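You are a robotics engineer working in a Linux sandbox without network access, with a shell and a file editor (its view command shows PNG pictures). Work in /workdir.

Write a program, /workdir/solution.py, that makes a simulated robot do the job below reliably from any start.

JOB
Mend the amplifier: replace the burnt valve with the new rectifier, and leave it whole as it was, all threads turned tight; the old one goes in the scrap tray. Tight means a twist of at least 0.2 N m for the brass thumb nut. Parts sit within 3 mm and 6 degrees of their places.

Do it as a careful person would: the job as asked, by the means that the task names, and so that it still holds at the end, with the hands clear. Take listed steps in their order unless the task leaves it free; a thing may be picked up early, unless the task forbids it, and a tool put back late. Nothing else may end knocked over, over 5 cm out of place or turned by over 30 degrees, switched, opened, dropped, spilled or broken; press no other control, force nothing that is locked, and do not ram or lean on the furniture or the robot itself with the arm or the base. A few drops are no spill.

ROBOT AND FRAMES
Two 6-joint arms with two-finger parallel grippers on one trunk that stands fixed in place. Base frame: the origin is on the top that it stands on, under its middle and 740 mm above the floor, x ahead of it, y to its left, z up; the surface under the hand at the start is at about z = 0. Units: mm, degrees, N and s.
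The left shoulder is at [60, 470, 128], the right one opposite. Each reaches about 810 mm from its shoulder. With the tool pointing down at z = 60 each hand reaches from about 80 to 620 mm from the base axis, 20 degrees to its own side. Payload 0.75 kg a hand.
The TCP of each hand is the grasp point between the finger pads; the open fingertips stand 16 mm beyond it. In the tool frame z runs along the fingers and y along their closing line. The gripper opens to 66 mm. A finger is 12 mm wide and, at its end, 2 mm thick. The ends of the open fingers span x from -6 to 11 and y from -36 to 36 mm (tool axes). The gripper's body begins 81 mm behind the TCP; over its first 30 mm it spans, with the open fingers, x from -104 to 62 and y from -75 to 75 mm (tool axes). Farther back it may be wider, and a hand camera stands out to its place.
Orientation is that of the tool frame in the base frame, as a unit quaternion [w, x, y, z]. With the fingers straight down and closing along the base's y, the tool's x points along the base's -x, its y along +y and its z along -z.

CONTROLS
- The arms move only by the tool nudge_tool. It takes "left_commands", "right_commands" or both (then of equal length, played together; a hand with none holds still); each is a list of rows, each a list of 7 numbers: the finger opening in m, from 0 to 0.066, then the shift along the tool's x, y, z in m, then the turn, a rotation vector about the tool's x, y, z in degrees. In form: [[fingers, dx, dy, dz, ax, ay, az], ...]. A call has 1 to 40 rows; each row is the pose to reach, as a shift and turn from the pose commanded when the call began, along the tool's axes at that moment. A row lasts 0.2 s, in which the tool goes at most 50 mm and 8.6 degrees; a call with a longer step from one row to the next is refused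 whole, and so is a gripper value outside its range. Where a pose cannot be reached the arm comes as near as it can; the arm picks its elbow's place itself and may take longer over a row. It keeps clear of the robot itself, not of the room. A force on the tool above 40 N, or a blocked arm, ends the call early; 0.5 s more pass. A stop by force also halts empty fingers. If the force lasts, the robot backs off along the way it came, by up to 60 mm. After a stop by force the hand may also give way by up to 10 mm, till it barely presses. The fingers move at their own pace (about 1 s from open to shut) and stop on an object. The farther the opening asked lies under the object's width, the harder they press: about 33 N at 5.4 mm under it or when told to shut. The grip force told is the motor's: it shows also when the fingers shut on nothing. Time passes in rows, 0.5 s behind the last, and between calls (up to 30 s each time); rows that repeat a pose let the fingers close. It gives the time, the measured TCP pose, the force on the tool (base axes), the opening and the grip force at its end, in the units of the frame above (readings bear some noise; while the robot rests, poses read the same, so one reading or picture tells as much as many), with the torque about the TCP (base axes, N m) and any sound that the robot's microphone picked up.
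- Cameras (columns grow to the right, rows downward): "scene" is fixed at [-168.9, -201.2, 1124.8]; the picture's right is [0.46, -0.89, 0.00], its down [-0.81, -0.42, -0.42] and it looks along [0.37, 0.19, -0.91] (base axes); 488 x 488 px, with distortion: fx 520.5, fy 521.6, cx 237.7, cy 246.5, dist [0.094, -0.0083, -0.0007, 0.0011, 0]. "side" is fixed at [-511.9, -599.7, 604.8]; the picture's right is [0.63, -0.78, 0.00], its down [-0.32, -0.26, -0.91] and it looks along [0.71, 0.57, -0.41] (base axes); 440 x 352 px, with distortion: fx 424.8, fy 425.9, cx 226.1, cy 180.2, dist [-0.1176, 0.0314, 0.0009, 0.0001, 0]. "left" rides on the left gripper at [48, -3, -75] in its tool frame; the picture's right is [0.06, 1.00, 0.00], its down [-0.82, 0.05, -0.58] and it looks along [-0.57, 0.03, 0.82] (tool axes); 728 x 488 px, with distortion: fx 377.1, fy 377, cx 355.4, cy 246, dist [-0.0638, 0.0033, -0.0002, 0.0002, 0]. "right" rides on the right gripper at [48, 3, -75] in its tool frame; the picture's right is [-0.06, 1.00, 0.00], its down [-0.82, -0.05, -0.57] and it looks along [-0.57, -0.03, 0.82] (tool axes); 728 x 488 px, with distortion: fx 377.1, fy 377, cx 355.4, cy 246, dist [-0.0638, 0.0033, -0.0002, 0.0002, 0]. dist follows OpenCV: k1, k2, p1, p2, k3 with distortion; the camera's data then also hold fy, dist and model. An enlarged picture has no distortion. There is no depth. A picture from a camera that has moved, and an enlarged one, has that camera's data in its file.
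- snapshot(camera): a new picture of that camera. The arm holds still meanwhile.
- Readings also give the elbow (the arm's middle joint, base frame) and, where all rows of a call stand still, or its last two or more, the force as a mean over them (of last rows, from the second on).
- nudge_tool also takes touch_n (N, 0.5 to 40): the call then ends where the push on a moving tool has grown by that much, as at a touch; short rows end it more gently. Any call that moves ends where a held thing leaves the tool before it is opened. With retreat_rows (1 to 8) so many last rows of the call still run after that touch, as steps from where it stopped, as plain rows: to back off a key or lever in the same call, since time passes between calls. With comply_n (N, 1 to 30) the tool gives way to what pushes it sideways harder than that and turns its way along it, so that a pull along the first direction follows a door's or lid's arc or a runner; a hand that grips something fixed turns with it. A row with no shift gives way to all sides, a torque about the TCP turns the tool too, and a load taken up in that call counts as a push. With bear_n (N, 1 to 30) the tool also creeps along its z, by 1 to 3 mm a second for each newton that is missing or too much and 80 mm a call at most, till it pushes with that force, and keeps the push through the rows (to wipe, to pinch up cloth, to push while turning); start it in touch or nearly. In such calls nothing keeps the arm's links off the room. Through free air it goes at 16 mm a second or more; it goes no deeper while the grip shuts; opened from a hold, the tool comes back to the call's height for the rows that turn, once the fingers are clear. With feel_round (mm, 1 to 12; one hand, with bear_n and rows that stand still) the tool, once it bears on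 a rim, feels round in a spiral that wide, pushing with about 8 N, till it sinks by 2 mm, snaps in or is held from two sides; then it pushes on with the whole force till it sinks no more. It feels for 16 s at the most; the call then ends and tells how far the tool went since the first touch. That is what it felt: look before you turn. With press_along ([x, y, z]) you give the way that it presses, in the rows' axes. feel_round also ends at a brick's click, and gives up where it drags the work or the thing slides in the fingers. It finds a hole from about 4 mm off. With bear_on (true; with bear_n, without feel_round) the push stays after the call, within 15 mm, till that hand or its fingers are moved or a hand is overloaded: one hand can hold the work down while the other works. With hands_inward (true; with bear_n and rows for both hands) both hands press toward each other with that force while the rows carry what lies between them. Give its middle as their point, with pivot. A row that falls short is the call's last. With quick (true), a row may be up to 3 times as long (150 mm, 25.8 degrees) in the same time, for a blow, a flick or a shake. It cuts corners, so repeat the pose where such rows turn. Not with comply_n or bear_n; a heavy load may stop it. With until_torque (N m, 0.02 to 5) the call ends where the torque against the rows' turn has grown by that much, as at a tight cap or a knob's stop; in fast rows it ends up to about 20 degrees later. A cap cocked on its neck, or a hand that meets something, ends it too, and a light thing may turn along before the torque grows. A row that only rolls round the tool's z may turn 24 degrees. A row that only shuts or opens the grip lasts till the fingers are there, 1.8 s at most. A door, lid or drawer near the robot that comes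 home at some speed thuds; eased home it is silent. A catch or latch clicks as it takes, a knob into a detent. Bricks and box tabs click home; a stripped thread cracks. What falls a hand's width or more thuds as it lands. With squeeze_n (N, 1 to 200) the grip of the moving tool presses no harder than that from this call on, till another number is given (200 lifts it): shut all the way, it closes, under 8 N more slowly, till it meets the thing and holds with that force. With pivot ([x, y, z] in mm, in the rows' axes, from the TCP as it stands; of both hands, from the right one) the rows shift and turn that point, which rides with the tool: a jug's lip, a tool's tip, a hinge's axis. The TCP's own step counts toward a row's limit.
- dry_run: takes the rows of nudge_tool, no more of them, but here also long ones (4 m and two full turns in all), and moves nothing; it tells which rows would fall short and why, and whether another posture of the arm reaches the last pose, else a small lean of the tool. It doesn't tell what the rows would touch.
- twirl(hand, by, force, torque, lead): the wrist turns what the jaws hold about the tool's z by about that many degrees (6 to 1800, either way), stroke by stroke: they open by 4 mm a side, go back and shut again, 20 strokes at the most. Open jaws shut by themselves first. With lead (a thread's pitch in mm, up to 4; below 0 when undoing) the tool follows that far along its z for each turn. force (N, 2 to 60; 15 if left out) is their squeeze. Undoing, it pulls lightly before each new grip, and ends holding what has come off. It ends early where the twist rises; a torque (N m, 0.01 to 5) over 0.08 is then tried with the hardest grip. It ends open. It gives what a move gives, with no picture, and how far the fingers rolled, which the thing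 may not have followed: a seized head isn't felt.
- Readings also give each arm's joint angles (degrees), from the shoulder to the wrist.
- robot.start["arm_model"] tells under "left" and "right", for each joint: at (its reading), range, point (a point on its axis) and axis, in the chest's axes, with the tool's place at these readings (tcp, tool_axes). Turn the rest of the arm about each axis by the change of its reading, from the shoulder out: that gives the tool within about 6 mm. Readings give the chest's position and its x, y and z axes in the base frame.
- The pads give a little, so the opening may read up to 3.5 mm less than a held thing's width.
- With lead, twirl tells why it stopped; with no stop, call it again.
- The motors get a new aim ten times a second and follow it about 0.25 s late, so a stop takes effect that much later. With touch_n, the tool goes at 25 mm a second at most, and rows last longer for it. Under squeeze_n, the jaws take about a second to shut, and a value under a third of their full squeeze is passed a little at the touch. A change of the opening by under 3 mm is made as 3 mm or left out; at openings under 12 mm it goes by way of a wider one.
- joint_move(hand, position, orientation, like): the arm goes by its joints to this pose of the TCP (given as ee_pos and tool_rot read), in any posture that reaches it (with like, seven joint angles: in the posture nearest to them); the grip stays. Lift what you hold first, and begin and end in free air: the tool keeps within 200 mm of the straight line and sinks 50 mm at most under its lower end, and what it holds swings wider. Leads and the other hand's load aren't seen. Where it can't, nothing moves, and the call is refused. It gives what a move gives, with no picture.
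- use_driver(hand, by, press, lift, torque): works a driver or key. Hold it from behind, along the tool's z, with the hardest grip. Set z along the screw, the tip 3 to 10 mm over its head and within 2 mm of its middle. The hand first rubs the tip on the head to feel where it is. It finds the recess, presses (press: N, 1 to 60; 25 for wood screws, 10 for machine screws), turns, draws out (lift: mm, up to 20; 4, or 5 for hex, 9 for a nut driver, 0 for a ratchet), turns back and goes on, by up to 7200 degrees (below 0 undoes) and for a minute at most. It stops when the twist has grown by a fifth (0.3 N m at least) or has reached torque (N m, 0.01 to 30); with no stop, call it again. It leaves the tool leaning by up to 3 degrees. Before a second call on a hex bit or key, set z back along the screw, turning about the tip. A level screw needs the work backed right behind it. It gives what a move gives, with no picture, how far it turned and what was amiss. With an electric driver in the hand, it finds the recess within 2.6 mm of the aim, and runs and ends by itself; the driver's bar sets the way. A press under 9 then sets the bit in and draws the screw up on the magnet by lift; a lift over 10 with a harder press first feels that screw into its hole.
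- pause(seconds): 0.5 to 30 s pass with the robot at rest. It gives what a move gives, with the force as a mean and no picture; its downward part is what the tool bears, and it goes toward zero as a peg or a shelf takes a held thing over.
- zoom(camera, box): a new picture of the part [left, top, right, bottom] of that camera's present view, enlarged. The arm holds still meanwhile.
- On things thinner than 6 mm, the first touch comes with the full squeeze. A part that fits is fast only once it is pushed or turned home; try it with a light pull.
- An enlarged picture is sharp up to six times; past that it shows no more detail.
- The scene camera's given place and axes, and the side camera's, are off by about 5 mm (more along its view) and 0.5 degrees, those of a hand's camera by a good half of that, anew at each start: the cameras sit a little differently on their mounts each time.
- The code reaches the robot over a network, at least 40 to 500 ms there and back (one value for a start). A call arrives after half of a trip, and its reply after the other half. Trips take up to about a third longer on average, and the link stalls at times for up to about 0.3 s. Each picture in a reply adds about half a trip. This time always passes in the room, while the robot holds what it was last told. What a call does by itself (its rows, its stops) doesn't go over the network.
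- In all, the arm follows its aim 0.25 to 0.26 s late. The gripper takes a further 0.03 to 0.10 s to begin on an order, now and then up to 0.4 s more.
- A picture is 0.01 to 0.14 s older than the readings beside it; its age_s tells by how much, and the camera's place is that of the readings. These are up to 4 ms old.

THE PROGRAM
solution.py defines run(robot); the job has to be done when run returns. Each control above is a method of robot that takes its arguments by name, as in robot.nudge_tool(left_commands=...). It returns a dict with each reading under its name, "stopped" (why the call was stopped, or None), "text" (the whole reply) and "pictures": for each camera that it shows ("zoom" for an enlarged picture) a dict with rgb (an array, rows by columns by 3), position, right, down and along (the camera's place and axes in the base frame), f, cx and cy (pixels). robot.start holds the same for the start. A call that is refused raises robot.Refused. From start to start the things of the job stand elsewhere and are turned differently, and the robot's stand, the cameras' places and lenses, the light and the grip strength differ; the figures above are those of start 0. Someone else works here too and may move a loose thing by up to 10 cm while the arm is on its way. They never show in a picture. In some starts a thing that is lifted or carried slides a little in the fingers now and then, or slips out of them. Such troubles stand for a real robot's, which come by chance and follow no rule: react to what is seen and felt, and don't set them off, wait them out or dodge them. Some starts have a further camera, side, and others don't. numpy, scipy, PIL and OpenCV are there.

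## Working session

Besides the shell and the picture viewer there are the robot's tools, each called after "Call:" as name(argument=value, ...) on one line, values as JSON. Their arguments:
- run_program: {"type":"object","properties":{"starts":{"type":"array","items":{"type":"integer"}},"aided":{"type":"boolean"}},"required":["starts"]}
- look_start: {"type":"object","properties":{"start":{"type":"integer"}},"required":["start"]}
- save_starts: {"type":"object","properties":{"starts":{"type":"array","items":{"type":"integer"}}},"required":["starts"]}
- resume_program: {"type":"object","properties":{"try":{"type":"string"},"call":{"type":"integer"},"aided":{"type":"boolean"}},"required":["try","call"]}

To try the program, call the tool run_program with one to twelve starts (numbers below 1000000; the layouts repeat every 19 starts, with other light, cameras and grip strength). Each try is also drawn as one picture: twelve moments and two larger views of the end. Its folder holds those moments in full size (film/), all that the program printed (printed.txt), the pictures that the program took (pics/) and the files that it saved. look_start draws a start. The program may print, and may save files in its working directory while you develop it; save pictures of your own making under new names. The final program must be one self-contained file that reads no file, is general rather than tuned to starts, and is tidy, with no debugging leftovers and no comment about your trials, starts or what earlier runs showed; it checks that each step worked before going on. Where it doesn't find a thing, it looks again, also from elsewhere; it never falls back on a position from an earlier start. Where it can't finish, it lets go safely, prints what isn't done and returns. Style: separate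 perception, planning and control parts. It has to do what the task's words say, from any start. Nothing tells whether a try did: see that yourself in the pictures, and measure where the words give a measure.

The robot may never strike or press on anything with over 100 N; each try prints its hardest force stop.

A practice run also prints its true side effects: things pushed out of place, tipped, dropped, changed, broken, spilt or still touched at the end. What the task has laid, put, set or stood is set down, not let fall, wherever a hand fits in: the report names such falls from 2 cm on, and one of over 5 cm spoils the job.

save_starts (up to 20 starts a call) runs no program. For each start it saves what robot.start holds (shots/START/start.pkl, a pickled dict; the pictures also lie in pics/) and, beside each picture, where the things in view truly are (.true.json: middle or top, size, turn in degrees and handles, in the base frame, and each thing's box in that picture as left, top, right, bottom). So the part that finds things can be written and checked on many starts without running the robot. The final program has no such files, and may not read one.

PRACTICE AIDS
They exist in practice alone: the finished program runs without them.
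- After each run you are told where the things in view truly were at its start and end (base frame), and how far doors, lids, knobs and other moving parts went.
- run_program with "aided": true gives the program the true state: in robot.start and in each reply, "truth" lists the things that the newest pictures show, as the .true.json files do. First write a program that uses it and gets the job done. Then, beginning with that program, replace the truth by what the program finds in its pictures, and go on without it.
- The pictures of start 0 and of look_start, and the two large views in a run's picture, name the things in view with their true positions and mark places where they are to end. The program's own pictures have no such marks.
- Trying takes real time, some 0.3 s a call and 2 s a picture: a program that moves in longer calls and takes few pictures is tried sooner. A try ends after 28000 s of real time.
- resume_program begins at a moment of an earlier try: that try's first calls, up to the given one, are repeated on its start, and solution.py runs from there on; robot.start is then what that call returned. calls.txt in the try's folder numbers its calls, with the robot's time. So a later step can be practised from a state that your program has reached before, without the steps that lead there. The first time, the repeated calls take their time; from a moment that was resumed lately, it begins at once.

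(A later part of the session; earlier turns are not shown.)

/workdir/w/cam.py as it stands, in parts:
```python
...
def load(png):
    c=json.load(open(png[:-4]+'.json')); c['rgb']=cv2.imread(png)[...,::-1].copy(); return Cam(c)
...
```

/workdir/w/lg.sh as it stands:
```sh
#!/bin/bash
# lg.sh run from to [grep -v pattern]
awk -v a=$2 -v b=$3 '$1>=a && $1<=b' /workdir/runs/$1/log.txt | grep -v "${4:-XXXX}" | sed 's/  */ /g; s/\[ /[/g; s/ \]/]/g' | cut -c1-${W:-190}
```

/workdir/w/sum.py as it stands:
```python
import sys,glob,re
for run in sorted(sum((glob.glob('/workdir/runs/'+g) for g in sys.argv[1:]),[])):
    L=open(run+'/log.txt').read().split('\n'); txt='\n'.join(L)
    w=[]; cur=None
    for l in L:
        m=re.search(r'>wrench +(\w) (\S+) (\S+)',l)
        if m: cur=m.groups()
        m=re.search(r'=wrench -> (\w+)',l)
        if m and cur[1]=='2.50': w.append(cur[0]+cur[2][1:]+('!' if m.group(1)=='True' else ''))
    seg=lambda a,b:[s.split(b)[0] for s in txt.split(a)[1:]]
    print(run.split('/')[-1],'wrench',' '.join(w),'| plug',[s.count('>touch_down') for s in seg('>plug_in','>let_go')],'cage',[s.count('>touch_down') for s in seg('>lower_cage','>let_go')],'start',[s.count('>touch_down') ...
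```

Call:
run_program(starts=[67,68,74,75,76,77,78,79,80,81,82,83], aided=true)

```text
start 67: the program ran to its end; ended at 1539 s after 819 calls; force stops 0; side effects: none; picture: runs/034_start67/film.png
truly, at the start (base frame, mm): valve cage middle [115.0, 60.0, 103.0], turned -90.0 degrees; rectifier middle [42.0, 273.0, 14.0], turned 138.0 degrees; brass thumb nut middle [115.0, 172.0, 60.0], turned -90.0 degrees; brass thumb nut middle [115.0, -52.0, 60.0], turned -90.0 degrees; amp scrap top [215.0, -220.0, 4.0], turned -90.0 degrees; amplifier chassis middle [155.0, 60.0, 56.0], turned -90.0 degrees; scrap tray middle [215.0, -220.0, 15.0], turned -90.0 degrees; valve stand middle [185.0, 290.0, 9.0], turned -90.0 degrees; leaflet middle [361.0, 439.0, 133.0], turned -97.0 degrees
truly, at the end (base frame, mm): valve cage middle [115.0, 61.0, 103.0], turned -90.0 degrees; rectifier middle [115.0, 60.0, 99.0], turned -90.0 degrees; brass thumb nut middle [115.0, 172.0, 59.0], turned 30.0 degrees; brass thumb nut middle [115.0, -52.0, 59.0], turned -12.0 degrees; burnt valve middle [213.0, -220.0, 18.0], turned -3.0 degrees; amp scrap top [215.0, -220.0, 4.0], turned -90.0 degrees; leaflet middle [361.0, 439.0, 133.0], turned -97.0 degrees; valve stand middle [185.0, 290.0, 9.0], turned -90.0 degrees; valve socket carton middle [465.0, -400.0, 40.0], turned -94.0 degrees; scrap tray middle [215.0, -220.0, 15.0], turned -90.0 degrees
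580: the right thumb nut does not come tight @put_nut_on>tighten
ALL STEPS DONE
calls 819 pics 106 clock 1539.4

start 68: the program ran to its end; ended at 1809 s after 685 calls; force stops 0; side effects: none; picture: runs/034_start68/film.png
truly, at the start (base frame, mm): valve cage middle [115.0, 60.0, 103.0], turned -90.0 degrees; output valve middle [115.0, 106.0, 99.0], turned -90.0 degrees; output valve middle [115.0, 14.0, 99.0], turned -90.0 degrees; rectifier middle [98.0, 314.0, 14.0], turned -5.0 degrees; brass thumb nut middle [115.0, 172.0, 60.0], turned -90.0 degrees; brass thumb nut middle [115.0, -52.0, 60.0], turned -90.0 degrees; burnt valve middle [115.0, 60.0, 99.0], turned -90.0 degrees; amp scrap top [215.0, -220.0, 4.0], turned -90.0 degrees; valve stand middle [185.0, 290.0, 9.0], turned -90.0 degrees; leaflet middle [405.0, 438.0, 133.0], turned -92.0 degrees; amplifier chassis middle [155.0, 60.0, 56.0], turned -90.0 degrees; valve socket carton middle [465.0, -400.0, 40.0], turned -94.0 degrees; scrap tray middle [215.0, -220.0, 15.0], turned -90.0 degrees; packing slip carton middle [460.0, -730.0, 25.0], turned -86.0 degrees
truly, at the end (base frame, mm): valve cage middle [115.0, 61.0, 103.0], turned -90.0 degrees; output valve middle [115.0, 106.0, 99.0], turned -90.0 degrees; output valve middle [115.0, 14.0, 99.0], turned -90.0 degrees; rectifier middle [115.0, 60.0, 99.0], turned -90.0 degrees; brass thumb nut middle [115.0, 172.0, 59.0], turned -40.0 degrees; brass thumb nut middle [115.0, -52.0, 59.0], turned -32.0 degrees; burnt valve middle [217.0, -217.0, 18.0], turned -5.0 degrees; amp scrap top [215.0, -220.0, 4.0], turned -90.0 degrees; leaflet middle [405.0, 438.0, 133.0], turned -92.0 degrees; valve stand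 middle [185.0, 290.0, 9.0], turned -90.0 degrees; valve socket carton middle [465.0, -400.0, 40.0], turned -94.0 degrees; scrap tray middle [215.0, -220.0, 15.0], turned -90.0 degrees
ALL STEPS DONE
calls 685 pics 105 clock 1808.6

start 74: the program ran to its end; ended at 1634 s after 653 calls; force stops 0; side effects: none; picture: runs/034_start74/film.png
truly, at the start (base frame, mm): valve cage middle [115.0, 60.0, 103.0], turned -90.0 degrees; output valve middle [115.0, 106.0, 99.0], turned -90.0 degrees; output valve middle [115.0, 14.0, 99.0], turned -90.0 degrees; rectifier middle [-10.0, 142.0, 14.0], turned -133.0 degrees; brass thumb nut middle [115.0, 172.0, 60.0], turned -90.0 degrees; brass thumb nut middle [115.0, -52.0, 60.0], turned -90.0 degrees; burnt valve middle [115.0, 60.0, 99.0], turned -90.0 degrees; amp scrap top [215.0, -220.0, 4.0], turned -90.0 degrees; amplifier chassis middle [155.0, 60.0, 56.0], turned -90.0 degrees; scrap tray middle [215.0, -220.0, 15.0], turned -90.0 degrees; leaflet middle [387.0, 406.0, 133.0], turned -86.0 degrees; valve stand middle [185.0, 290.0, 9.0], turned -90.0 degrees; valve socket carton middle [465.0, -400.0, 40.0], turned -94.0 degrees
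truly, at the end (base frame, mm): valve cage middle [114.0, 60.0, 103.0], turned -90.0 degrees; output valve middle [115.0, 106.0, 99.0], turned -90.0 degrees; output valve middle [115.0, 14.0, 99.0], turned -90.0 degrees; rectifier middle [115.0, 60.0, 99.0], turned -90.0 degrees; brass thumb nut middle [115.0, 172.0, 59.0], turned -35.0 degrees; brass thumb nut middle [115.0, -52.0, 59.0], turned -43.0 degrees; burnt valve middle [214.0, -220.0, 18.0], turned -4.0 degrees; amp scrap top [215.0, -220.0, 4.0], turned -90.0 degrees; leaflet middle [387.0, 406.0, 133.0], turned -86.0 degrees; valve stand middle [185.0, 290.0, 9.0], turned -90.0 degrees; valve socket carton middle [465.0, -400.0, 40.0], turned -94.0 degrees; scrap tray middle [215.0, -220.0, 15.0], turned -90.0 degrees
535: the right thumb nut does not come tight @put_nut_on>tighten
ALL STEPS DONE
calls 653 pics 97 clock 1633.6

start 75: the program ran to its end; ended at 1579 s after 690 calls; force stops 0; side effects: none; picture: runs/034_start75/film.png
truly, at the start (base frame, mm): valve cage middle [115.0, 60.0, 103.0], turned -90.0 degrees; output valve middle [115.0, 106.0, 99.0], turned -90.0 degrees; output valve middle [115.0, 14.0, 99.0], turned -90.0 degrees; rectifier middle [99.0, 238.0, 14.0], turned 92.0 degrees; brass thumb nut middle [115.0, 172.0, 60.0], turned -90.0 degrees; brass thumb nut middle [115.0, -52.0, 60.0], turned -90.0 degrees; burnt valve middle [115.0, 60.0, 99.0], turned -90.0 degrees; amp scrap top [215.0, -220.0, 4.0], turned -90.0 degrees; leaflet middle [378.0, 237.0, 133.0], turned -88.0 degrees; amplifier chassis middle [155.0, 60.0, 56.0], turned -90.0 degrees; scrap tray middle [215.0, -220.0, 15.0], turned -90.0 degrees; valve stand middle [185.0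, 290.0, 9.0], turned -90.0 degrees
truly, at the end (base frame, mm): valve cage middle [115.0, 61.0, 103.0], turned -90.0 degrees; output valve middle [115.0, 106.0, 99.0], turned -90.0 degrees; output valve middle [115.0, 14.0, 99.0], turned -90.0 degrees; rectifier middle [115.0, 60.0, 99.0], turned -90.0 degrees; brass thumb nut middle [115.0, 172.0, 59.0], turned 13.0 degrees; brass thumb nut middle [115.0, -52.0, 59.0], turned -80.0 degrees; burnt valve middle [215.0, -218.0, 18.0], turned -4.0 degrees; amp scrap top [215.0, -220.0, 4.0], turned -90.0 degrees; leaflet middle [378.0, 237.0, 133.0], turned -88.0 degrees; valve stand middle [185.0, 290.0, 9.0], turned -90.0 degrees; valve socket carton middle [465.0, -400.0, 40.0], turned -94.0 degrees; scrap tray middle [215.0, -220.0, 15.0], turned -90.0 degrees
412: the right thumb nut has slipped out of the fingers @put_nut_on>take_nut>move>follow>send>command
ALL STEPS DONE
calls 690 pics 115 clock 1578.7

start 76: the program ran to its end; ended at 1635 s after 781 calls; force stops 0; side effects: none; picture: runs/034_start76/film.png
truly, at the start (base frame, mm): valve cage middle [165.0, -40.0, 103.0], turned -90.0 degrees; output valve middle [165.0, 6.0, 99.0], turned -90.0 degrees; rectifier middle [88.0, 211.0, 14.0], turned -136.0 degrees; brass thumb nut middle [165.0, 72.0, 60.0], turned -90.0 degrees; brass thumb nut middle [165.0, -152.0, 60.0], turned -90.0 degrees; amp scrap top [265.0, -320.0, 4.0], turned -90.0 degrees; scrap tray middle [265.0, -320.0, 15.0], turned -90.0 degrees; leaflet middle [402.0, 215.0, 133.0], turned -90.0 degrees; amplifier chassis middle [205.0, -40.0, 56.0], turned -90.0 degrees; valve stand middle [235.0, 190.0, 9.0], turned -90.0 degrees; valve socket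 carton middle [515.0, -500.0, 40.0], turned -94.0 degrees; mixed part carton middle [505.0, 760.0, 50.0], turned -93.0 degrees
truly, at the end (base frame, mm): valve cage middle [165.0, -39.0, 103.0], turned -90.0 degrees; output valve middle [165.0, 6.0, 99.0], turned -90.0 degrees; rectifier middle [165.0, -40.0, 99.0], turned -90.0 degrees; brass thumb nut middle [165.0, 72.0, 60.0], turned 63.0 degrees; brass thumb nut middle [165.0, -152.0, 59.0], turned -34.0 degrees; burnt valve middle [268.0, -317.0, 18.0], turned -5.0 degrees; amp scrap top [265.0, -320.0, 4.0], turned -90.0 degrees; scrap tray middle [265.0, -320.0, 15.0], turned -90.0 degrees; leaflet middle [402.0, 215.0, 133.0], turned -90.0 degrees; valve socket carton middle [515.0, -500.0, 40.0], turned -94.0 degrees; valve stand middle [235.0, 190.0, 9.0], turned -90.0 degrees
ALL STEPS DONE
calls 781 pics 106 clock 1634.6

start 77: the program ran to its end; ended at 1427 s after 629 calls; force stops 0; side effects: none; picture: runs/034_start77/film.png
truly, at the start (base frame, mm): valve cage middle [115.0, 60.0, 103.0], turned -90.0 degrees; output valve middle [115.0, 106.0, 99.0], turned -90.0 degrees; output valve middle [115.0, 14.0, 99.0], turned -90.0 degrees; rectifier middle [-26.0, 171.0, 14.0], turned 85.0 degrees; brass thumb nut middle [115.0, 172.0, 60.0], turned -90.0 degrees; brass thumb nut middle [115.0, -52.0, 60.0], turned -90.0 degrees; burnt valve middle [115.0, 60.0, 99.0], turned -90.0 degrees; amp scrap top [215.0, -220.0, 4.0], turned -90.0 degrees; amplifier chassis middle [155.0, 60.0, 56.0], turned -90.0 degrees; leaflet middle [367.0, 413.0, 133.0], turned -87.0 degrees; scrap tray middle [215.0, -220.0, 15.0], turned -90.0 degrees; valve stand middle [185.0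, 290.0, 9.0], turned -90.0 degrees
truly, at the end (base frame, mm): valve cage middle [115.0, 60.0, 103.0], turned -90.0 degrees; output valve middle [115.0, 106.0, 99.0], turned -90.0 degrees; output valve middle [115.0, 14.0, 99.0], turned -90.0 degrees; rectifier middle [115.0, 60.0, 99.0], turned -90.0 degrees; brass thumb nut middle [115.0, 172.0, 59.0], turned -70.0 degrees; brass thumb nut middle [115.0, -52.0, 59.0], turned -79.0 degrees; burnt valve middle [218.0, -221.0, 18.0], turned -4.0 degrees; amp scrap top [215.0, -220.0, 4.0], turned -90.0 degrees; leaflet middle [367.0, 413.0, 133.0], turned -87.0 degrees; valve stand middle [185.0, 290.0, 9.0], turned -90.0 degrees; valve socket carton middle [465.0, -400.0, 40.0], turned -94.0 degrees; scrap tray middle [215.0, -220.0, 15.0], turned -90.0 degrees
ALL STEPS DONE
calls 629 pics 111 clock 1426.8

start 78: the program ran to its end; ended at 643 s after 181 calls; force stops 0; side effects: none; picture: runs/034_start78/film.png
truly, at the start (base frame, mm): valve cage middle [115.0, 10.0, 103.0], turned -90.0 degrees; output valve middle [115.0, 56.0, 99.0], turned -90.0 degrees; output valve middle [115.0, -36.0, 99.0], turned -90.0 degrees; rectifier middle [100.0, 218.0, 14.0], turned 23.0 degrees; brass thumb nut middle [115.0, 122.0, 60.0], turned -90.0 degrees; brass thumb nut middle [115.0, -102.0, 60.0], turned -90.0 degrees; burnt valve middle [115.0, 10.0, 99.0], turned -90.0 degrees; amp scrap top [215.0, -270.0, 4.0], turned -90.0 degrees; scrap tray middle [215.0, -270.0, 15.0], turned -90.0 degrees; leaflet middle [396.0, 244.0, 133.0], turned -86.0 degrees; amplifier chassis middle [155.0, 10.0, 56.0], turned -90.0 degrees; valve stand middle [185.0, 240.0, 9.0], turned -90.0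 degrees; valve socket carton middle [465.0, -450.0, 40.0], turned -94.0 degrees
truly, at the end (base frame, mm): valve cage middle [-154.0, -158.0, 53.0], turned -120.0 degrees; output valve middle [115.0, 56.0, 99.0], turned -90.0 degrees; output valve middle [115.0, -36.0, 99.0], turned -90.0 degrees; rectifier middle [100.0, 218.0, 14.0], turned 23.0 degrees; brass thumb nut middle [-61.0, 170.0, 7.0], turned -29.0 degrees; brass thumb nut middle [65.0, -206.0, 7.0], turned -22.0 degrees; burnt valve middle [115.0, 10.0, 99.0], turned -90.0 degrees; amp scrap top [215.0, -270.0, 4.0], turned -90.0 degrees; leaflet middle [396.0, 244.0, 133.0], turned -86.0 degrees; scrap tray middle [215.0, -270.0, 15.0], turned -90.0 degrees; valve socket carton middle [465.0, -450.0, 40.0], turned -94.0 degrees; valve stand middle [185.0, 240.0, 9.0], turned -90.0 degrees
152: the right camera does not make out the amplifier @scrap_burnt_valve>find_burnt_valve><genexpr>><genexpr>>look_at>sight
158: the right camera does not make out the amplifier @scrap_burnt_valve>find_burnt_valve><genexpr>><genexpr>>look_at>sight
164: the right camera does not make out the amplifier @scrap_burnt_valve>find_burnt_valve><genexpr>><genexpr>>look_at>sight
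170: the right camera does not make out the amplifier @scrap_burnt_valve>find_burnt_valve><genexpr>><genexpr>>look_at>sight
176: the right camera does not make out the amplifier @scrap_burnt_valve>find_burnt_valve><genexpr>><genexpr>>look_at>sight
STOPPED in put the burnt valve in the scrap tray : the right camera does not make out the amplifier
calls 181 pics 30 clock 643.0

start 79: the program ran to its end; ended at 1614 s after 789 calls; force stops 0; side effects: none; picture: runs/034_start79/film.png
truly, at the start (base frame, mm): valve cage middle [165.0, 60.0, 103.0], turned -90.0 degrees; output valve middle [165.0, 106.0, 99.0], turned -90.0 degrees; rectifier middle [235.0, 391.0, 14.0], turned -64.0 degrees; brass thumb nut middle [165.0, 172.0, 60.0], turned -90.0 degrees; brass thumb nut middle [165.0, -52.0, 60.0], turned -90.0 degrees; burnt valve middle [165.0, 60.0, 99.0], turned -90.0 degrees; amp scrap top [265.0, -220.0, 4.0], turned -90.0 degrees; amplifier chassis middle [205.0, 60.0, 56.0], turned -90.0 degrees; scrap tray middle [265.0, -220.0, 15.0], turned -90.0 degrees; valve stand middle [235.0, 290.0, 9.0], turned -90.0 degrees; leaflet middle [449.0, 383.0, 133.0], turned -99.0 degrees
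truly, at the end (base frame, mm): valve cage middle [165.0, 61.0, 103.0], turned -90.0 degrees; output valve middle [165.0, 106.0, 99.0], turned -90.0 degrees; rectifier middle [165.0, 60.0, 99.0], turned -90.0 degrees; brass thumb nut middle [165.0, 172.0, 59.0], turned -12.0 degrees; brass thumb nut middle [165.0, -52.0, 59.0], turned -68.0 degrees; burnt valve middle [266.0, -216.0, 18.0], turned -4.0 degrees; amp scrap top [265.0, -220.0, 4.0], turned -90.0 degrees; leaflet middle [449.0, 383.0, 133.0], turned -99.0 degrees; valve stand middle [235.0, 290.0, 9.0], turned -90.0 degrees; scrap tray middle [265.0, -220.0, 15.0], turned -90.0 degrees; valve socket carton middle [515.0, -400.0, 40.0], turned -94.0 degrees
388: found no cage in the left camera's views @put_cage_on>lower_cage>watch_cage>needed
423: found no cage in the left camera's views @put_cage_on>lower_cage>watch_cage>needed
458: found no cage in the left camera's views @put_cage_on>lower_cage>watch_cage>needed
495: found no cage in the left camera's views @put_cage_on>lower_cage>watch_cage>needed
ALL STEPS DONE
calls 789 pics 165 clock 1614.2

start 80: the program ran to its end; ended at 1553 s after 777 calls; force stops 0; side effects: none; picture: runs/034_start80/film.png
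truly, at the start (base frame, mm): valve cage middle [115.0, -40.0, 103.0], turned -90.0 degrees; output valve middle [115.0, 6.0, 99.0], turned -90.0 degrees; output valve middle [115.0, -86.0, 99.0], turned -90.0 degrees; rectifier middle [203.0, 299.0, 14.0], turned 16.0 degrees; brass thumb nut middle [115.0, 72.0, 60.0], turned -90.0 degrees; brass thumb nut middle [115.0, -152.0, 60.0], turned -90.0 degrees; burnt valve middle [115.0, -40.0, 99.0], turned -90.0 degrees; amp scrap top [215.0, -320.0, 4.0], turned -90.0 degrees; leaflet middle [409.0, 341.0, 133.0], turned -88.0 degrees; valve socket carton middle [465.0, -500.0, 40.0], turned -94.0 degrees; scrap tray middle [215.0, -320.0, 15.0], turned -90.0 degrees; mixed part carton middle [455.0, 760.0, 50.0], turned -93.0 degrees
truly, at the end (base frame, mm): valve cage middle [115.0, -39.0, 103.0], turned -89.0 degrees; output valve middle [115.0, 6.0, 99.0], turned -90.0 degrees; output valve middle [115.0, -86.0, 99.0], turned -90.0 degrees; rectifier middle [115.0, -40.0, 99.0], turned -90.0 degrees; brass thumb nut middle [115.0, 72.0, 59.0], turned -108.0 degrees; brass thumb nut middle [115.0, -152.0, 59.0], turned -36.0 degrees; burnt valve middle [214.0, -315.0, 18.0], turned 177.0 degrees; amp scrap top [215.0, -320.0, 4.0], turned -90.0 degrees; leaflet middle [409.0, 341.0, 133.0], turned -88.0 degrees; scrap tray middle [215.0, -320.0, 15.0], turned -90.0 degrees; valve socket carton middle [465.0, -500.0, 40.0], turned -94.0 degrees; valve stand middle [185.0, 190.0, 9.0], turned -90.0 degrees
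ALL STEPS DONE
calls 777 pics 122 clock 1553.2

start 81: the program ran to its end; ended at 1564 s after 698 calls; force stops 0; side effects: none; picture: runs/034_start81/film.png
truly, at the start (base frame, mm): valve cage middle [165.0, 60.0, 103.0], turned -90.0 degrees; output valve middle [165.0, 106.0, 99.0], turned -90.0 degrees; output valve middle [165.0, 14.0, 99.0], turned -90.0 degrees; rectifier middle [313.0, 274.0, 14.0], turned 163.0 degrees; brass thumb nut middle [165.0, 172.0, 60.0], turned -90.0 degrees; brass thumb nut middle [165.0, -52.0, 60.0], turned -90.0 degrees; burnt valve middle [165.0, 60.0, 99.0], turned -90.0 degrees; amp scrap top [265.0, -220.0, 4.0], turned -90.0 degrees; amplifier chassis middle [205.0, 60.0, 56.0], turned -90.0 degrees; leaflet middle [477.0, 305.0, 133.0], turned -89.0 degrees; valve stand middle [235.0, 290.0, 9.0], turned -90.0 degrees; scrap tray middle [265.0, -220.0, 15.0], turned -90.0 degrees
truly, at the end (base frame, mm): valve cage middle [164.0, 61.0, 103.0], turned -90.0 degrees; output valve middle [165.0, 106.0, 99.0], turned -90.0 degrees; output valve middle [165.0, 14.0, 99.0], turned -90.0 degrees; brass thumb nut middle [165.0, 172.0, 59.0], turned 6.0 degrees; brass thumb nut middle [165.0, -52.0, 59.0], turned -42.0 degrees; burnt valve middle [265.0, -219.0, 18.0], turned -4.0 degrees; amp scrap top [265.0, -220.0, 4.0], turned -90.0 degrees; valve stand middle [235.0, 290.0, 9.0], turned -90.0 degrees; leaflet middle [477.0, 305.0, 133.0], turned -89.0 degrees; scrap tray middle [265.0, -220.0, 15.0], turned -90.0 degrees; valve socket carton middle [515.0, -400.0, 40.0], turned -94.0 degrees
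ALL STEPS DONE
calls 698 pics 98 clock 1564.4

start 82: the program ran to its end; ended at 1400 s after 625 calls; force stops 0; side effects: none; picture: runs/034_start82/film.png
truly, at the start (base frame, mm): valve cage middle [165.0, 60.0, 103.0], turned -90.0 degrees; rectifier middle [237.0, 391.0, 14.0], turned -158.0 degrees; brass thumb nut middle [165.0, 172.0, 60.0], turned -90.0 degrees; brass thumb nut middle [165.0, -52.0, 60.0], turned -90.0 degrees; amp scrap top [265.0, -220.0, 4.0], turned -90.0 degrees; amplifier chassis middle [205.0, 60.0, 56.0], turned -90.0 degrees; scrap tray middle [265.0, -220.0, 15.0], turned -90.0 degrees; valve stand middle [235.0, 290.0, 9.0], turned -90.0 degrees; leaflet middle [430.0, 337.0, 133.0], turned -94.0 degrees
truly, at the end (base frame, mm): valve cage middle [164.0, 61.0, 103.0], turned -90.0 degrees; rectifier middle [165.0, 60.0, 99.0], turned -90.0 degrees; brass thumb nut middle [165.0, 172.0, 59.0], turned -36.0 degrees; brass thumb nut middle [165.0, -52.0, 59.0], turned -78.0 degrees; burnt valve middle [265.0, -216.0, 18.0], turned -2.0 degrees; amp scrap top [265.0, -220.0, 4.0], turned -90.0 degrees; leaflet middle [430.0, 337.0, 133.0], turned -94.0 degrees; valve stand middle [235.0, 290.0, 9.0], turned -90.0 degrees; scrap tray middle [265.0, -220.0, 15.0], turned -90.0 degrees; valve socket carton middle [515.0, -400.0, 40.0], turned -94.0 degrees
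ALL STEPS DONE
calls 625 pics 108 clock 1400.5

start 83: the program ran to its end; ended at 1609 s after 695 calls; force stops 0; side effects: none; picture: runs/034_start83/film.png
truly, at the start (base frame, mm): valve cage middle [215.0, 60.0, 103.0], turned -90.0 degrees; output valve middle [215.0, 106.0, 99.0], turned -90.0 degrees; output valve middle [215.0, 14.0, 99.0], turned -90.0 degrees; rectifier middle [193.0, 401.0, 14.0], turned 97.0 degrees; brass thumb nut middle [215.0, 172.0, 60.0], turned -90.0 degrees; brass thumb nut middle [215.0, -52.0, 60.0], turned -90.0 degrees; burnt valve middle [215.0, 60.0, 99.0], turned -90.0 degrees; amp scrap top [315.0, -220.0, 4.0], turned -90.0 degrees; amplifier chassis middle [255.0, 60.0, 56.0], turned -90.0 degrees; valve stand middle [285.0, 290.0, 9.0], turned -90.0 degrees; scrap tray middle [315.0, -220.0, 15.0], turned -90.0 degrees; leaflet middle [504.0, 351.0, 133.0], turned -84.0 degrees
truly, at the end (base frame, mm): valve cage middle [216.0, 61.0, 103.0], turned -90.0 degrees; output valve middle [215.0, 106.0, 99.0], turned -90.0 degrees; output valve middle [215.0, 14.0, 99.0], turned -90.0 degrees; rectifier middle [215.0, 60.0, 99.0], turned -90.0 degrees; brass thumb nut middle [215.0, 172.0, 59.0], turned -10.0 degrees; brass thumb nut middle [215.0, -52.0, 59.0], turned 26.0 degrees; burnt valve middle [317.0, -217.0, 18.0], turned -177.0 degrees; amp scrap top [315.0, -220.0, 4.0], turned -90.0 degrees; valve stand middle [285.0, 290.0, 9.0], turned -90.0 degrees; leaflet middle [504.0, 351.0, 133.0], turned -84.0 degrees; scrap tray middle [315.0, -220.0, 15.0], turned -90.0 degrees
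316: found no cage in the left camera's views @put_cage_on>lower_cage>watch_cage>needed
ALL STEPS DONE
calls 695 pics 105 clock 1608.9
```

```bash
cd /workdir && python3 w/sum.py '034_*' && cat w/l.sh && cat w/lib.py
```

```text
034_start67 wrench R.33! L.33 L.33! | plug [1] cage [2] start [2, 1] search 0 rec 1 stays TTTTTTTT wind 0
034_start68 wrench R.33! L.33 L.33 L.33 L.28 L.28! | plug [1] cage [1] start [1, 1] search 2 rec 0 stays TTTTTTT wind 0
034_start74 wrench R.33 R.33 R.33! L.33! | plug [1] cage [1] start [2, 1] search 0 rec 1 stays TTTTTTT wind 0
034_start75 wrench R.33! L.33 L.33! | plug [1] cage [2] start [1, 1] search 1 rec 1 stays TTTTTTTT wind 1
034_start76 wrench R.33! L.33 L.33 L.33! | plug [8] cage [1] start [1, 1] search 0 rec 0 stays TTTTTTT wind 0
034_start77 wrench R.33! L.33! | plug [1] cage [1] start [1, 1] search 3 rec 0 stays TTTTFTTT wind 0
034_start78 wrench  | plug [] cage [] start [] search 1 rec 5 stays T wind 0
034_start79 wrench R.33 R.33! L.33 L.33! | plug [1] cage [0, 0, 0, 0, 0, 0, 0, 0, 1] start [1, 1] search 5 rec 4 stays TTFFFTTTTT wind 0
034_start80 wrench R.33 R.33 R.33! L.33! | plug [5] cage [2] start [1, 1] search 0 rec 0 stays TTTTTTT wind 0
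034_start81 wrench R.33 R.33 R.33! L.33 L.33! | plug [1] cage [1] start [1, 1] search 1 rec 0 stays TTTTFTTT wind 0
034_start82 wrench R.33 R.33! L.33 L.33 L.33 L.28 L.28! | plug [1] cage [1] start [1, 1] search 0 rec 0 stays TTTTTFTTT wind 1
034_start83 wrench R.33 R.33! L.33! | plug [1] cage [0, 0, 1] start [1, 1] search 0 rec 1 stays TTTTTTT wind 0
#!/bin/bash
W=${W:-150} /workdir/w/lg.sh $1 $2 $3 ">travel\|>rest\|settle\|^ *[0-9]* *[0-9]* *pic ${4:+\|$4}" | cut -d' ' -f2-
import glob,sys,pickle,json,os,time
src=''.join(open(f).read() for f in sorted(glob.glob('/workdir/src/*.py')))+open('/workdir/w/dev.py').read()
exec(compile(src,'src','exec'),globals())
def load_state(f):
    n,t,k,o=pickle.load(open(f,'rb')); return _dec(o,None,{})
def load_pic(f):
    f=f[:-4] if f.endswith('.png') else f
    d=json.load(open(f+'.json')); d['rgb']=cv2.imread(f+'.png')[:,:,::-1]; return d
def draw(view,model,T,im=None,col=(255,0,255),k=1):
    im=np.ascontiguousarray(view.image.astype(np.uint8)[:,:,::-1]) if im is None else im
    rows,px,n=seen_edges(view,model,T)
    for p in px: cv2.circle(im,(int(p[0]*16),int(p[1]*16)),int(14*k),col,-1,cv2.LINE_AA,4)
    return im
sys.path.insert(0,'/workdir/w'); from mont import mont
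exec(open('/workdir/w/steps.py').read())
class Fake: pass
def layout(s):
    T={}
    for f in glob.glob(f'/workdir/shots/{s}/pics/*.true.json'):
        for t in json.load(open(f))['things']: T[t['name']]=t
    st=pickle.load(open(f'/workdir/shots/{s}/start.pkl','rb')); A=np.r_[T['valve cage']['centre'][:2],0]
    arms=[Arm(None,k,st) for k in('left','right')]
    for a in arms: a.bench=pose(A)
    r=Fake(); r.truth=T; return st,T,A,arms,mkroom(r,A)
def logged(run):
    L=pickle.load(open(f'/workdir/runs/{run}/log.pkl','rb')); fs=sorted([f for f in glob.glob(f'/workdir/runs/{run}/pics/*.png') if not f.split('/')[-1].startswith('000_')],key=lambda f:int(f.split('/')[-1].split('_')[0]))
    pos=[np.array(json.load(open(f[:-4]+'.json'))['f']) for f in fs]
    off=max(range(-1,4),key=lambda o:sum(0<=l[1]+o<len(fs) and (('zoom' in fs[l[1]+o])==('zoom' in l[0])) for l in L)+.1*o)
    out=[]
    for l in L:
        f=fs[l[1]+off]
        v=View(load_pic(f)).at(inverse(l[3])@l[2]); raw=v.at(l[2])
        for h in finger_hulls(max(l[4],0)): v=v.without(h,5*v.focal[0]/377)
        v=v.at(l[2]); v.raw=raw; v.hand=l[3]; v.tag=l[0]; v.more=l[5:]; v.file=f; out.append(v)
    return out
def views(run):
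    """logged views of a run by number, with their estimated poses and masks"""
    L=pickle.load(open(f'/workdir/runs/{run}/views.pkl','rb')); fs={}
    for f in glob.glob(f'/workdir/runs/{run}/pics/*.png'):
        if not f.split('/')[-1].startswith('000_'): fs[f]=json.load(open(f[:-4]+'.json'))
    class V(dict):
        def __missing__(s,no):
            l=next(l for l in L if l['no']==no); ks=sorted(fs,key=lambda f:int(f.split('/')[-1].split('_')[0]))
            c=[f for f in ks if np.allclose(fs[f]['position'],l['pos'],atol=.06) and abs(fs[f]['f']-l['f'])<1]
            f=min(c,key=lambda f:abs(int(f.split('/')[-1].split('_')[0])-no))
            v=View(load_pic(f)).at(inverse(l['hand'])@l['pose']); shape={'valve cage':Cage(),'rectifier':Valve(''),'burnt valve':Valve('')}.get(l['load'],Nut(''))
            for h in finger_hulls(max(l['width'],0))+([carry(l['held'],shape.points)] if l['load'] else []): v=v.without(h,5*v.focal[0]/377)
            v=v.at(l['pose']); v.l=l; v.file=f; v.no=no; s[no]=v; return v
    out=V(); out.L=L; return out
def sheet(vs,out='/tmp/m.png',cols=2,scale=1):
    ims=[v if isinstance(v,np.ndarray) else np.ascontiguousarray(v.image.astype(np.uint8)[:,:,::-1]) for v in vs]
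    ims=[cv2.resize(i,(int(728*scale),int(488*scale)),interpolation=cv2.INTER_AREA) for i in ims]
    for i,v in zip(ims,vs):
        if hasattr(v,'no'): cv2.putText(i,str(v.no),(4,18),0,.6,(0,255,255),2)
    ims+=[ims[0]*0]*(-len(ims)%cols); cv2.imwrite(out,np.vstack([np.hstack(ims[i:i+cols]) for i in range(0,len(ims),cols)]))
```

```bash
cd /workdir && grep -n "tighten\|wrench\|nut_height\|STEP" runs/034_start76/log.txt | tail -50 | cut -c1-150
```

```text
1196: 618  1256  >wrench  R 7.50 0.15
1201: 622  1262  =wrench -> False  
1202: 622  1262  >wrench  R 7.50 0.15
1210: 627  1270  =wrench -> False  
1211: 627  1270  >wrench  R 7.50 0.15
1216: 631  1275  =wrench -> False  
1217: 631  1275  >wrench  R 7.50 0.15
1227: 638  1284  =wrench -> False  
1228: 638  1284  >wrench  R 7.50 0.15
1237: 644  1292  =wrench -> True  
1238: 644  1292  >nut_height  R right thumb nut
1242: 646  1292  =nut_height -> 52.81  
1244: 646  1292  >wrench  R 2.50 0.33
1250: 651  1300  =wrench -> True  
1253: 653  1302 #### STEP 9 screw the left thumb nut tight
1320: 688  1347  >nut_height  L left thumb nut
1324: 690  1347  =nut_height -> 58.89  
1338: 698  1422  >nut_height  L left thumb nut
1342: 700  1422  =nut_height -> 56.92  
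1349: 705  1494  >nut_height  L left thumb nut
1353: 707  1494  =nut_height -> 54.96  
1367: 715  1539  >nut_height  L left thumb nut
1371: 717  1539  =nut_height -> 53.74  
1373: 717  1539 >tighten  L left thumb nut
1375: 718  1541  >wrench  L 7.50 0.15
1380: 722  1546  =wrench -> False  
1381: 722  1546  >wrench  L 7.50 0.15
1386: 726  1553  =wrench -> False  
1387: 726  1553  >wrench  L 7.50 0.15
1392: 730  1559  =wrench -> False  
1393: 730  1559  >wrench  L 7.50 0.15
1398: 734  1565  =wrench -> False  
1399: 734  1565  >wrench  L 7.50 0.15
1404: 738  1572  =wrench -> False  
1405: 738  1572  >wrench  L 7.50 0.15
1410: 742  1578  =wrench -> False  
1411: 742  1578  >wrench  L 7.50 0.15
1416: 746  1584  =wrench -> False  
1417: 746  1584  >wrench  L 7.50 0.15
1429: 755  1594  =wrench -> False  
1430: 755  1594  >wrench  L 7.50 0.15
1441: 763  1603  =wrench -> True  
1442: 763  1603  >nut_height  L left thumb nut
1446: 765  1603  =nut_height -> 53.20  
1448: 765  1603  >wrench  L 2.50 0.33
1453: 769  1611  =wrench -> False  
1454: 769  1611  >wrench  L 2.50 0.33
1459: 773  1620  =wrench -> False  
1460: 773  1620  >wrench  L 2.50 0.33
1466: 778  1628  =wrench -> True  
```

```bash
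cd /workdir && sed -n '1405,1480p' runs/034_start76/log.txt | cut -c1-160; ls runs/034_start76 | head -50; grep -n "true\|nut" runs/034_start76/printed.txt | head
```

```text
 738  1572  >wrench  L 7.50 0.15
 739  1573   . l [  0.3 112.2  74.9] z [-0.4 -0.4] f-74.1 F [ 0.8 -3.9  0.8] Tz 0.02 w 24.1 gf 33.2 
 740  1575   . l [  0.6 112.1  74.8] z [-0.4 -0.3] f-103.3 F [ 1.5 -5.2  1.6] Tz 0.12 w 23.8 gf 32.8 
 741  1576   . l [  0.8 111.5  74.9] z [-0.3 -0.5] f-103.4 F [ 0.8 -3.3 -0.4] Tz 0.13 w 30.8 gf 0.0 
 742  1578   . l [  1.4 112.5  75. ] z [-0.2 -0.4] f-74.3 F [ 0.1 -0.2 -1.9] Tz -0.12 w 30.8 gf 0.1 
 742  1578  =wrench -> False  
 742  1578  >wrench  L 7.50 0.15
 743  1579   . l [  0.5 113.1  75. ] z [-0.4 -0.3] f-74.1 F [-0.1  1.8  0. ] Tz -0.01 w 23.8 gf 32.7 
 744  1581   . l [  1.5 113.1  75. ] z [-0.4 -0.1] f-103.5 F [ 0.5 -1.4 -0.7] Tz 0.11 w 23.1 gf 33.6 
 745  1583   . l [  1.6 112.6  75. ] z [-0.3 -0.2] f-103.5 F [-0.1  0.1 -0.6] Tz 0.13 w 31.1 gf 0.1 
 746  1584   . l [  1.9 113.2  75.1] z [-0.3 -0.3] f-74.2 F [-0.4  2.5 -1.7] Tz -0.09 w 31.1 gf 0.0 
 746  1584  =wrench -> False  
 746  1584  >wrench  L 7.50 0.15
 746  1584   >settle L T([  0. 112.  73.] b105.8 z[ 0. -0. -1.]) within=1.00 twist=2.00
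 747  1585    . l [  2.  111.   75.9] z [ 0.1 -0.4] f-74.6 F [-2.   7.7 -0.2] Tz 0.13 w 31.1 gf 0.0 
 748  1586    . l [  0.4 110.6  74.4] z [ 0.2 -0.2] f-75.1 F [1.1 0.2 2.2] Tz -0.07 w 31.1 gf 0.0 
 749  1587    . l [ -0.7 113.1  72.4] z [-0.1  0.7] f-75.0 F [-0.1  4.8  1.1] Tz -0.12 w 31.1 gf 0.0 
 750  1588    . l [ -1.4 112.3  72.4] z [-0.   0.6] f-75.0 F [0.3 4.7 0.1] Tz -0.06 w 31.1 gf 0.0 
 751  1589    . l [ -0.2 111.2  71.9] z [0.3 0.3] f-74.8 F [-0.2  1.4  0.6] Tz 0.04 w 31.1 gf 0.1 
 751  1589   =settle -> 0.79  
 752  1590   . l [  0.3 111.3  71.8] z [0.5 0.3] f-74.9 F [0.3 2.6 2. ] Tz 0.07 w 23.1 gf 33.1 
 753  1592   . l [  0.2 110.9  71.9] z [0.5 0.4] f-104.3 F [-0.2  1.   3.9] Tz 0.17 w 23.1 gf 33.5 
 754  1593   . l [  0.4 109.8  71.9] z [0.6 0.1] f-104.7 F [0. 0. 2.] Tz 0.14 w 31.1 gf 0.2 
 755  1594   . l [ -0.3 110.2  71.6] z [0.6 0.1] f-75.3 F [1.  0.3 1.6] Tz -0.13 w 31.1 gf 0.0 
 755  1594  =wrench -> False  
 755  1594  >wrench  L 7.50 0.15
 755  1594   >settle L T([  0. 112.  73.] b104.7 z[ 0. -0. -1.]) within=1.00 twist=2.00
 756  1595    . l [  0.5 110.4  71.6] z [1.  0.2] f-75.1 F [ 0.6 -1.6 -0.1] Tz -0.10 w 31.1 gf 0.0 
 757  1596    . l [  0.  110.9  71.2] z [0.8 0.3] f-75.0 F [ 2.3 -4.5  1. ] Tz -0.05 w 31.1 gf 0.1 
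 758  1598    . l [  0.  111.7  71.4] z [0.9 0.5] f-75.0 F [ 1.9 -3.7  1.8] Tz -0.05 w 31.1 gf 0.0 
 758  1598   =settle -> 0.28  
 759  1599   . l [  0.2 111.8  71.4] z [1.  0.5] f-75.1 F [ 1.2 -4.4  1.6] Tz 0.00 w 24.5 gf 32.5 
 760  1600   . l [  0.3 111.6  71.4] z [0.6 0.4] f-85.5 F [-1.5  2.6 -2.9] Tz -0.22 w 24.5 gf 32.6 stopped in row 3 (left hand): the torque grew by the amount a
 761  1601   . l [  0.3 111.6  71.4] z [0.6 0.4] f-85.3 F [-1.4  2.1 -1.6] Tz -0.16 w 24.5 gf 33.0 
 762  1602   . l [  0.2 111.8  71.5] z [0.6 0.5] f-85.1 F [ 0.1  3.1 -0.2] Tz -0.13 w 31.5 gf 0.0 
 763  1603   . l [  0.2 111.8  71.6] z [0.6 0.5] f-85.1 F [-0.5  1.8 -0.3] Tz -0.09 w 31.5 gf 0.1 
 763  1603  =wrench -> True  
 763  1603  >nut_height  L left thumb nut
 764  1603   pic 105 left 
 764  1603   sight L True 0.87/128 moved [ 0.2  0.2 -0.   0.1 -0.  -0.1]
 765  1603   pic 106 left zoom
 765  1603  =nut_height -> 53.20  
 765  1603    fits 0.81/58
 765  1603  >wrench  L 2.50 0.33
 766  1605   . l [  0.4 112.   71.6] z [0.6 0.6] f-85.2 F [-0.2 -2.2  0.8] Tz 0.01 w 24.5 gf 33.1 
 767  1609   . l [  0.5 111.8  71.3] z [0.6 0.6] f-106.8 F [-1.2  5.2 -0.2] Tz 0.38 w 24.5 gf 32.8 
 768  1610   . l [  0.7 112.1  71.4] z [0.7 0.8] f-107.3 F [-0.7  4.3  0.2] Tz 0.18 w 31.5 gf 0.0 
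 769  1611   . l [ -0.4 111.4  71.7] z [0.7 0.5] f-78.1 F [-0.5  1.5 -0.5] Tz -0.12 w 31.5 gf 0.1 
 769  1611  =wrench -> False  
 769  1611  >wrench  L 2.50 0.33
 770  1612   . l [  0.8 111.8  71.8] z [0.8 0.6] f-77.8 F [-0.5  2.6  0.1] Tz -0.16 w 23.1 gf 32.9 
 771  1618   . l [  0.8 111.6  71.7] z [0.7 0.6] f-106.6 F [-1.5  4.7 -1.2] Tz 0.13 w 22.8 gf 32.8 
 772  1619   . l [  0.7 111.6  71.7] z [0.6 0.6] f-106.7 F [-0.1  0.1  0.2] Tz 0.14 w 31.1 gf 0.2 
 773  1620   . l [  1.3 111.   71.6] z [0.7 0.3] f-77.7 F [ 0.7 -4.1  1. ] Tz -0.03 w 30.8 gf 0.0 
 773  1620  =wrench -> False  
 773  1620  >wrench  L 2.50 0.33
 774  1621   . l [  0.9 110.7  71.6] z [0.7 0.2] f-77.3 F [ 0.7 -3.2  1.3] Tz -0.08 w 23.8 gf 32.8 
 775  1624   . l [  0.  110.1  71.5] z [0.3 0.1] f-105.1 F [-0.8  3.  -0.5] Tz 0.02 w 23.8 gf 33.6 stopped in row 13 (left hand): the torque grew by the amount 
 776  1626   . l [  0.  110.1  71.5] z [0.3 0.1] f-105.1 F [-0.1  2.8  0.1] Tz 0.04 w 23.8 gf 32.9 
 777  1627   . l [  0.  110.3  71.6] z [0.3 0.2] f-105.1 F [-0.6  1.8  0.2] Tz 0.01 w 30.8 gf 0.0 
 778  1628   . l [  0.4 110.7  71.6] z [0.4 0.2] f-75.6 F [-0.8  0.6  0.4] Tz -0.06 w 30.8 gf 0.1 
 778  1628  =wrench -> True  
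 779  1629 . l [  0.4 111.4  71.7] z [0.4 0.4] f-75.2 F [-0.5  3.3 -0.1] Tz -0.09 w 39.9 gf 0.0 
 780  1631 . l [ -0.1 112.4 103.7] z [0.1 1. ] f-75.3 F [-0.5  0.8 -4.4] Tz 0.07 w 39.9 gf 0.0 
 780  1631 >leave 
 780  1631  >rest  L
 780  1631   >travel  L T([ 71.1 478.8 350. ] b-179.9 z[ 0.  0. -1.])
 781  1635    . l [ 70.  482.7 346.6] z [ 0.2 -1.5] f0.3 F [ 0.2  0.1 -1.9] Tz -0.09 w 39.9 gf 0.1 
 781  1635  >rest  R
 781  1635 =leave -> True  
calls.txt
film
film.png
log.txt
pics
printed.txt
solution.py
st_0000_step0.pkl
st_0002_step1.pkl
st_0019_step2.pkl
st_0065_lift_nut.pkl
st_0068_set_down.pkl
st_0083_step3.pkl
st_0131_lift_nut.pkl
st_0134_set_down.pkl
st_0149_step4.pkl
st_0149_take_cage.pkl
st_0160_set_down.pkl
st_0176_step5.pkl
st_0178_take_standing.pkl
st_0194_pull_out.pkl
st_0206_lay_down.pkl
st_0219_step6.pkl
st_0220_take_lying.pkl
st_0232_set_down.pkl
st_0232_stand_up.pkl
st_0248_find_stripe.pkl
st_0260_take_standing.pkl
st_0271_plug_in.pkl
st_0450_step7.pkl
st_0451_take_cage.pkl
st_0469_lower_cage.pkl
st_0508_step8.pkl
st_0508_take_nut.pkl
st_0516_start_nut.pkl
st_0538_screw_down.pkl
st_0573_tighten.pkl
st_0653_step9.pkl
st_0654_take_nut.pkl
st_0665_start_nut.pkl
st_0687_screw_down.pkl
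st_0717_tighten.pkl
st_0781_end.pkl
views.pkl
```

```bash
cd /workdir && cat > w/zend.py <<'E'
import sys,glob,pickle
for run in sorted(sum((glob.glob('/workdir/runs/'+g) for g in sys.argv[1:]),[])):
    f=glob.glob(run+'/st_*_end.pkl')
    if not f: continue
    n,t,k,o=pickle.load(open(f[0],'rb'))
    print(run.split('/')[-1],[(k,t[k]['centre'][2],t[k]['yaw'],t[k].get('tilt')) for k in('nut+1','nut-1') if k in t])
E
python3 w/zend.py '034_*' '032_*'
```

```text
032_start57 [('nut+1', 59.0, -53.0, 0), ('nut-1', 59.0, -41.0, 0)]
032_start60 [('nut+1', 59.0, 89.0, 0), ('nut-1', 59.0, -26.0, 0)]
032_start61 [('nut+1', 59.0, 12.0, 0), ('nut-1', 59.0, 2.0, 0)]
032_start63 [('nut+1', 59.0, 4.0, 0), ('nut-1', 59.0, 13.0, 0)]
032_start65 [('nut+1', 59.0, 10.0, 0), ('nut-1', 59.0, -170.0, 0)]
032_start66 [('nut+1', 59.0, -81.0, 0), ('nut-1', 59.0, 3.0, 0)]
032_start67 [('nut+1', 7.0, 12.0, 0), ('nut-1', 7.0, -18.0, 0)]
032_start68 [('nut+1', 59.0, -19.0, 0), ('nut-1', 59.0, -40.0, 0)]
032_start69 [('nut+1', 59.0, 143.0, 0), ('nut-1', 59.0, -37.0, 0)]
032_start70 [('nut+1', 59.0, 10.0, 0), ('nut-1', 59.0, -47.0, 0)]
032_start72 [('nut+1', 59.0, 54.0, 0), ('nut-1', 59.0, -52.0, 0)]
032_start73 [('nut+1', 59.0, -17.0, 0), ('nut-1', 59.0, -37.0, 0)]
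034_start67 [('nut+1', 59.0, 30.0, 0), ('nut-1', 59.0, -12.0, 0)]
034_start68 [('nut+1', 59.0, -40.0, 0), ('nut-1', 59.0, -32.0, 0)]
034_start74 [('nut+1', 59.0, -35.0, 0), ('nut-1', 59.0, -43.0, 0)]
034_start75 [('nut+1', 59.0, 13.0, 0), ('nut-1', 59.0, -80.0, 0)]
034_start76 [('nut+1', 60.0, 63.0, 0), ('nut-1', 59.0, -34.0, 0)]
034_start77 [('nut+1', 59.0, -70.0, 0), ('nut-1', 59.0, -79.0, 0)]
034_start78 [('nut+1', 7.0, -29.0, 0), ('nut-1', 7.0, -22.0, 0)]
034_start79 [('nut+1', 59.0, -12.0, 0), ('nut-1', 59.0, -68.0, 0)]
034_start80 [('nut+1', 59.0, -108.0, 0), ('nut-1', 59.0, -36.0, 0)]
034_start81 [('nut+1', 59.0, 6.0, 0), ('nut-1', 59.0, -42.0, 0)]
034_start82 [('nut+1', 59.0, -36.0, 0), ('nut-1', 59.0, -78.0, 0)]
034_start83 [('nut+1', 59.0, -10.0, 0), ('nut-1', 59.0, 26.0, 0)]
```

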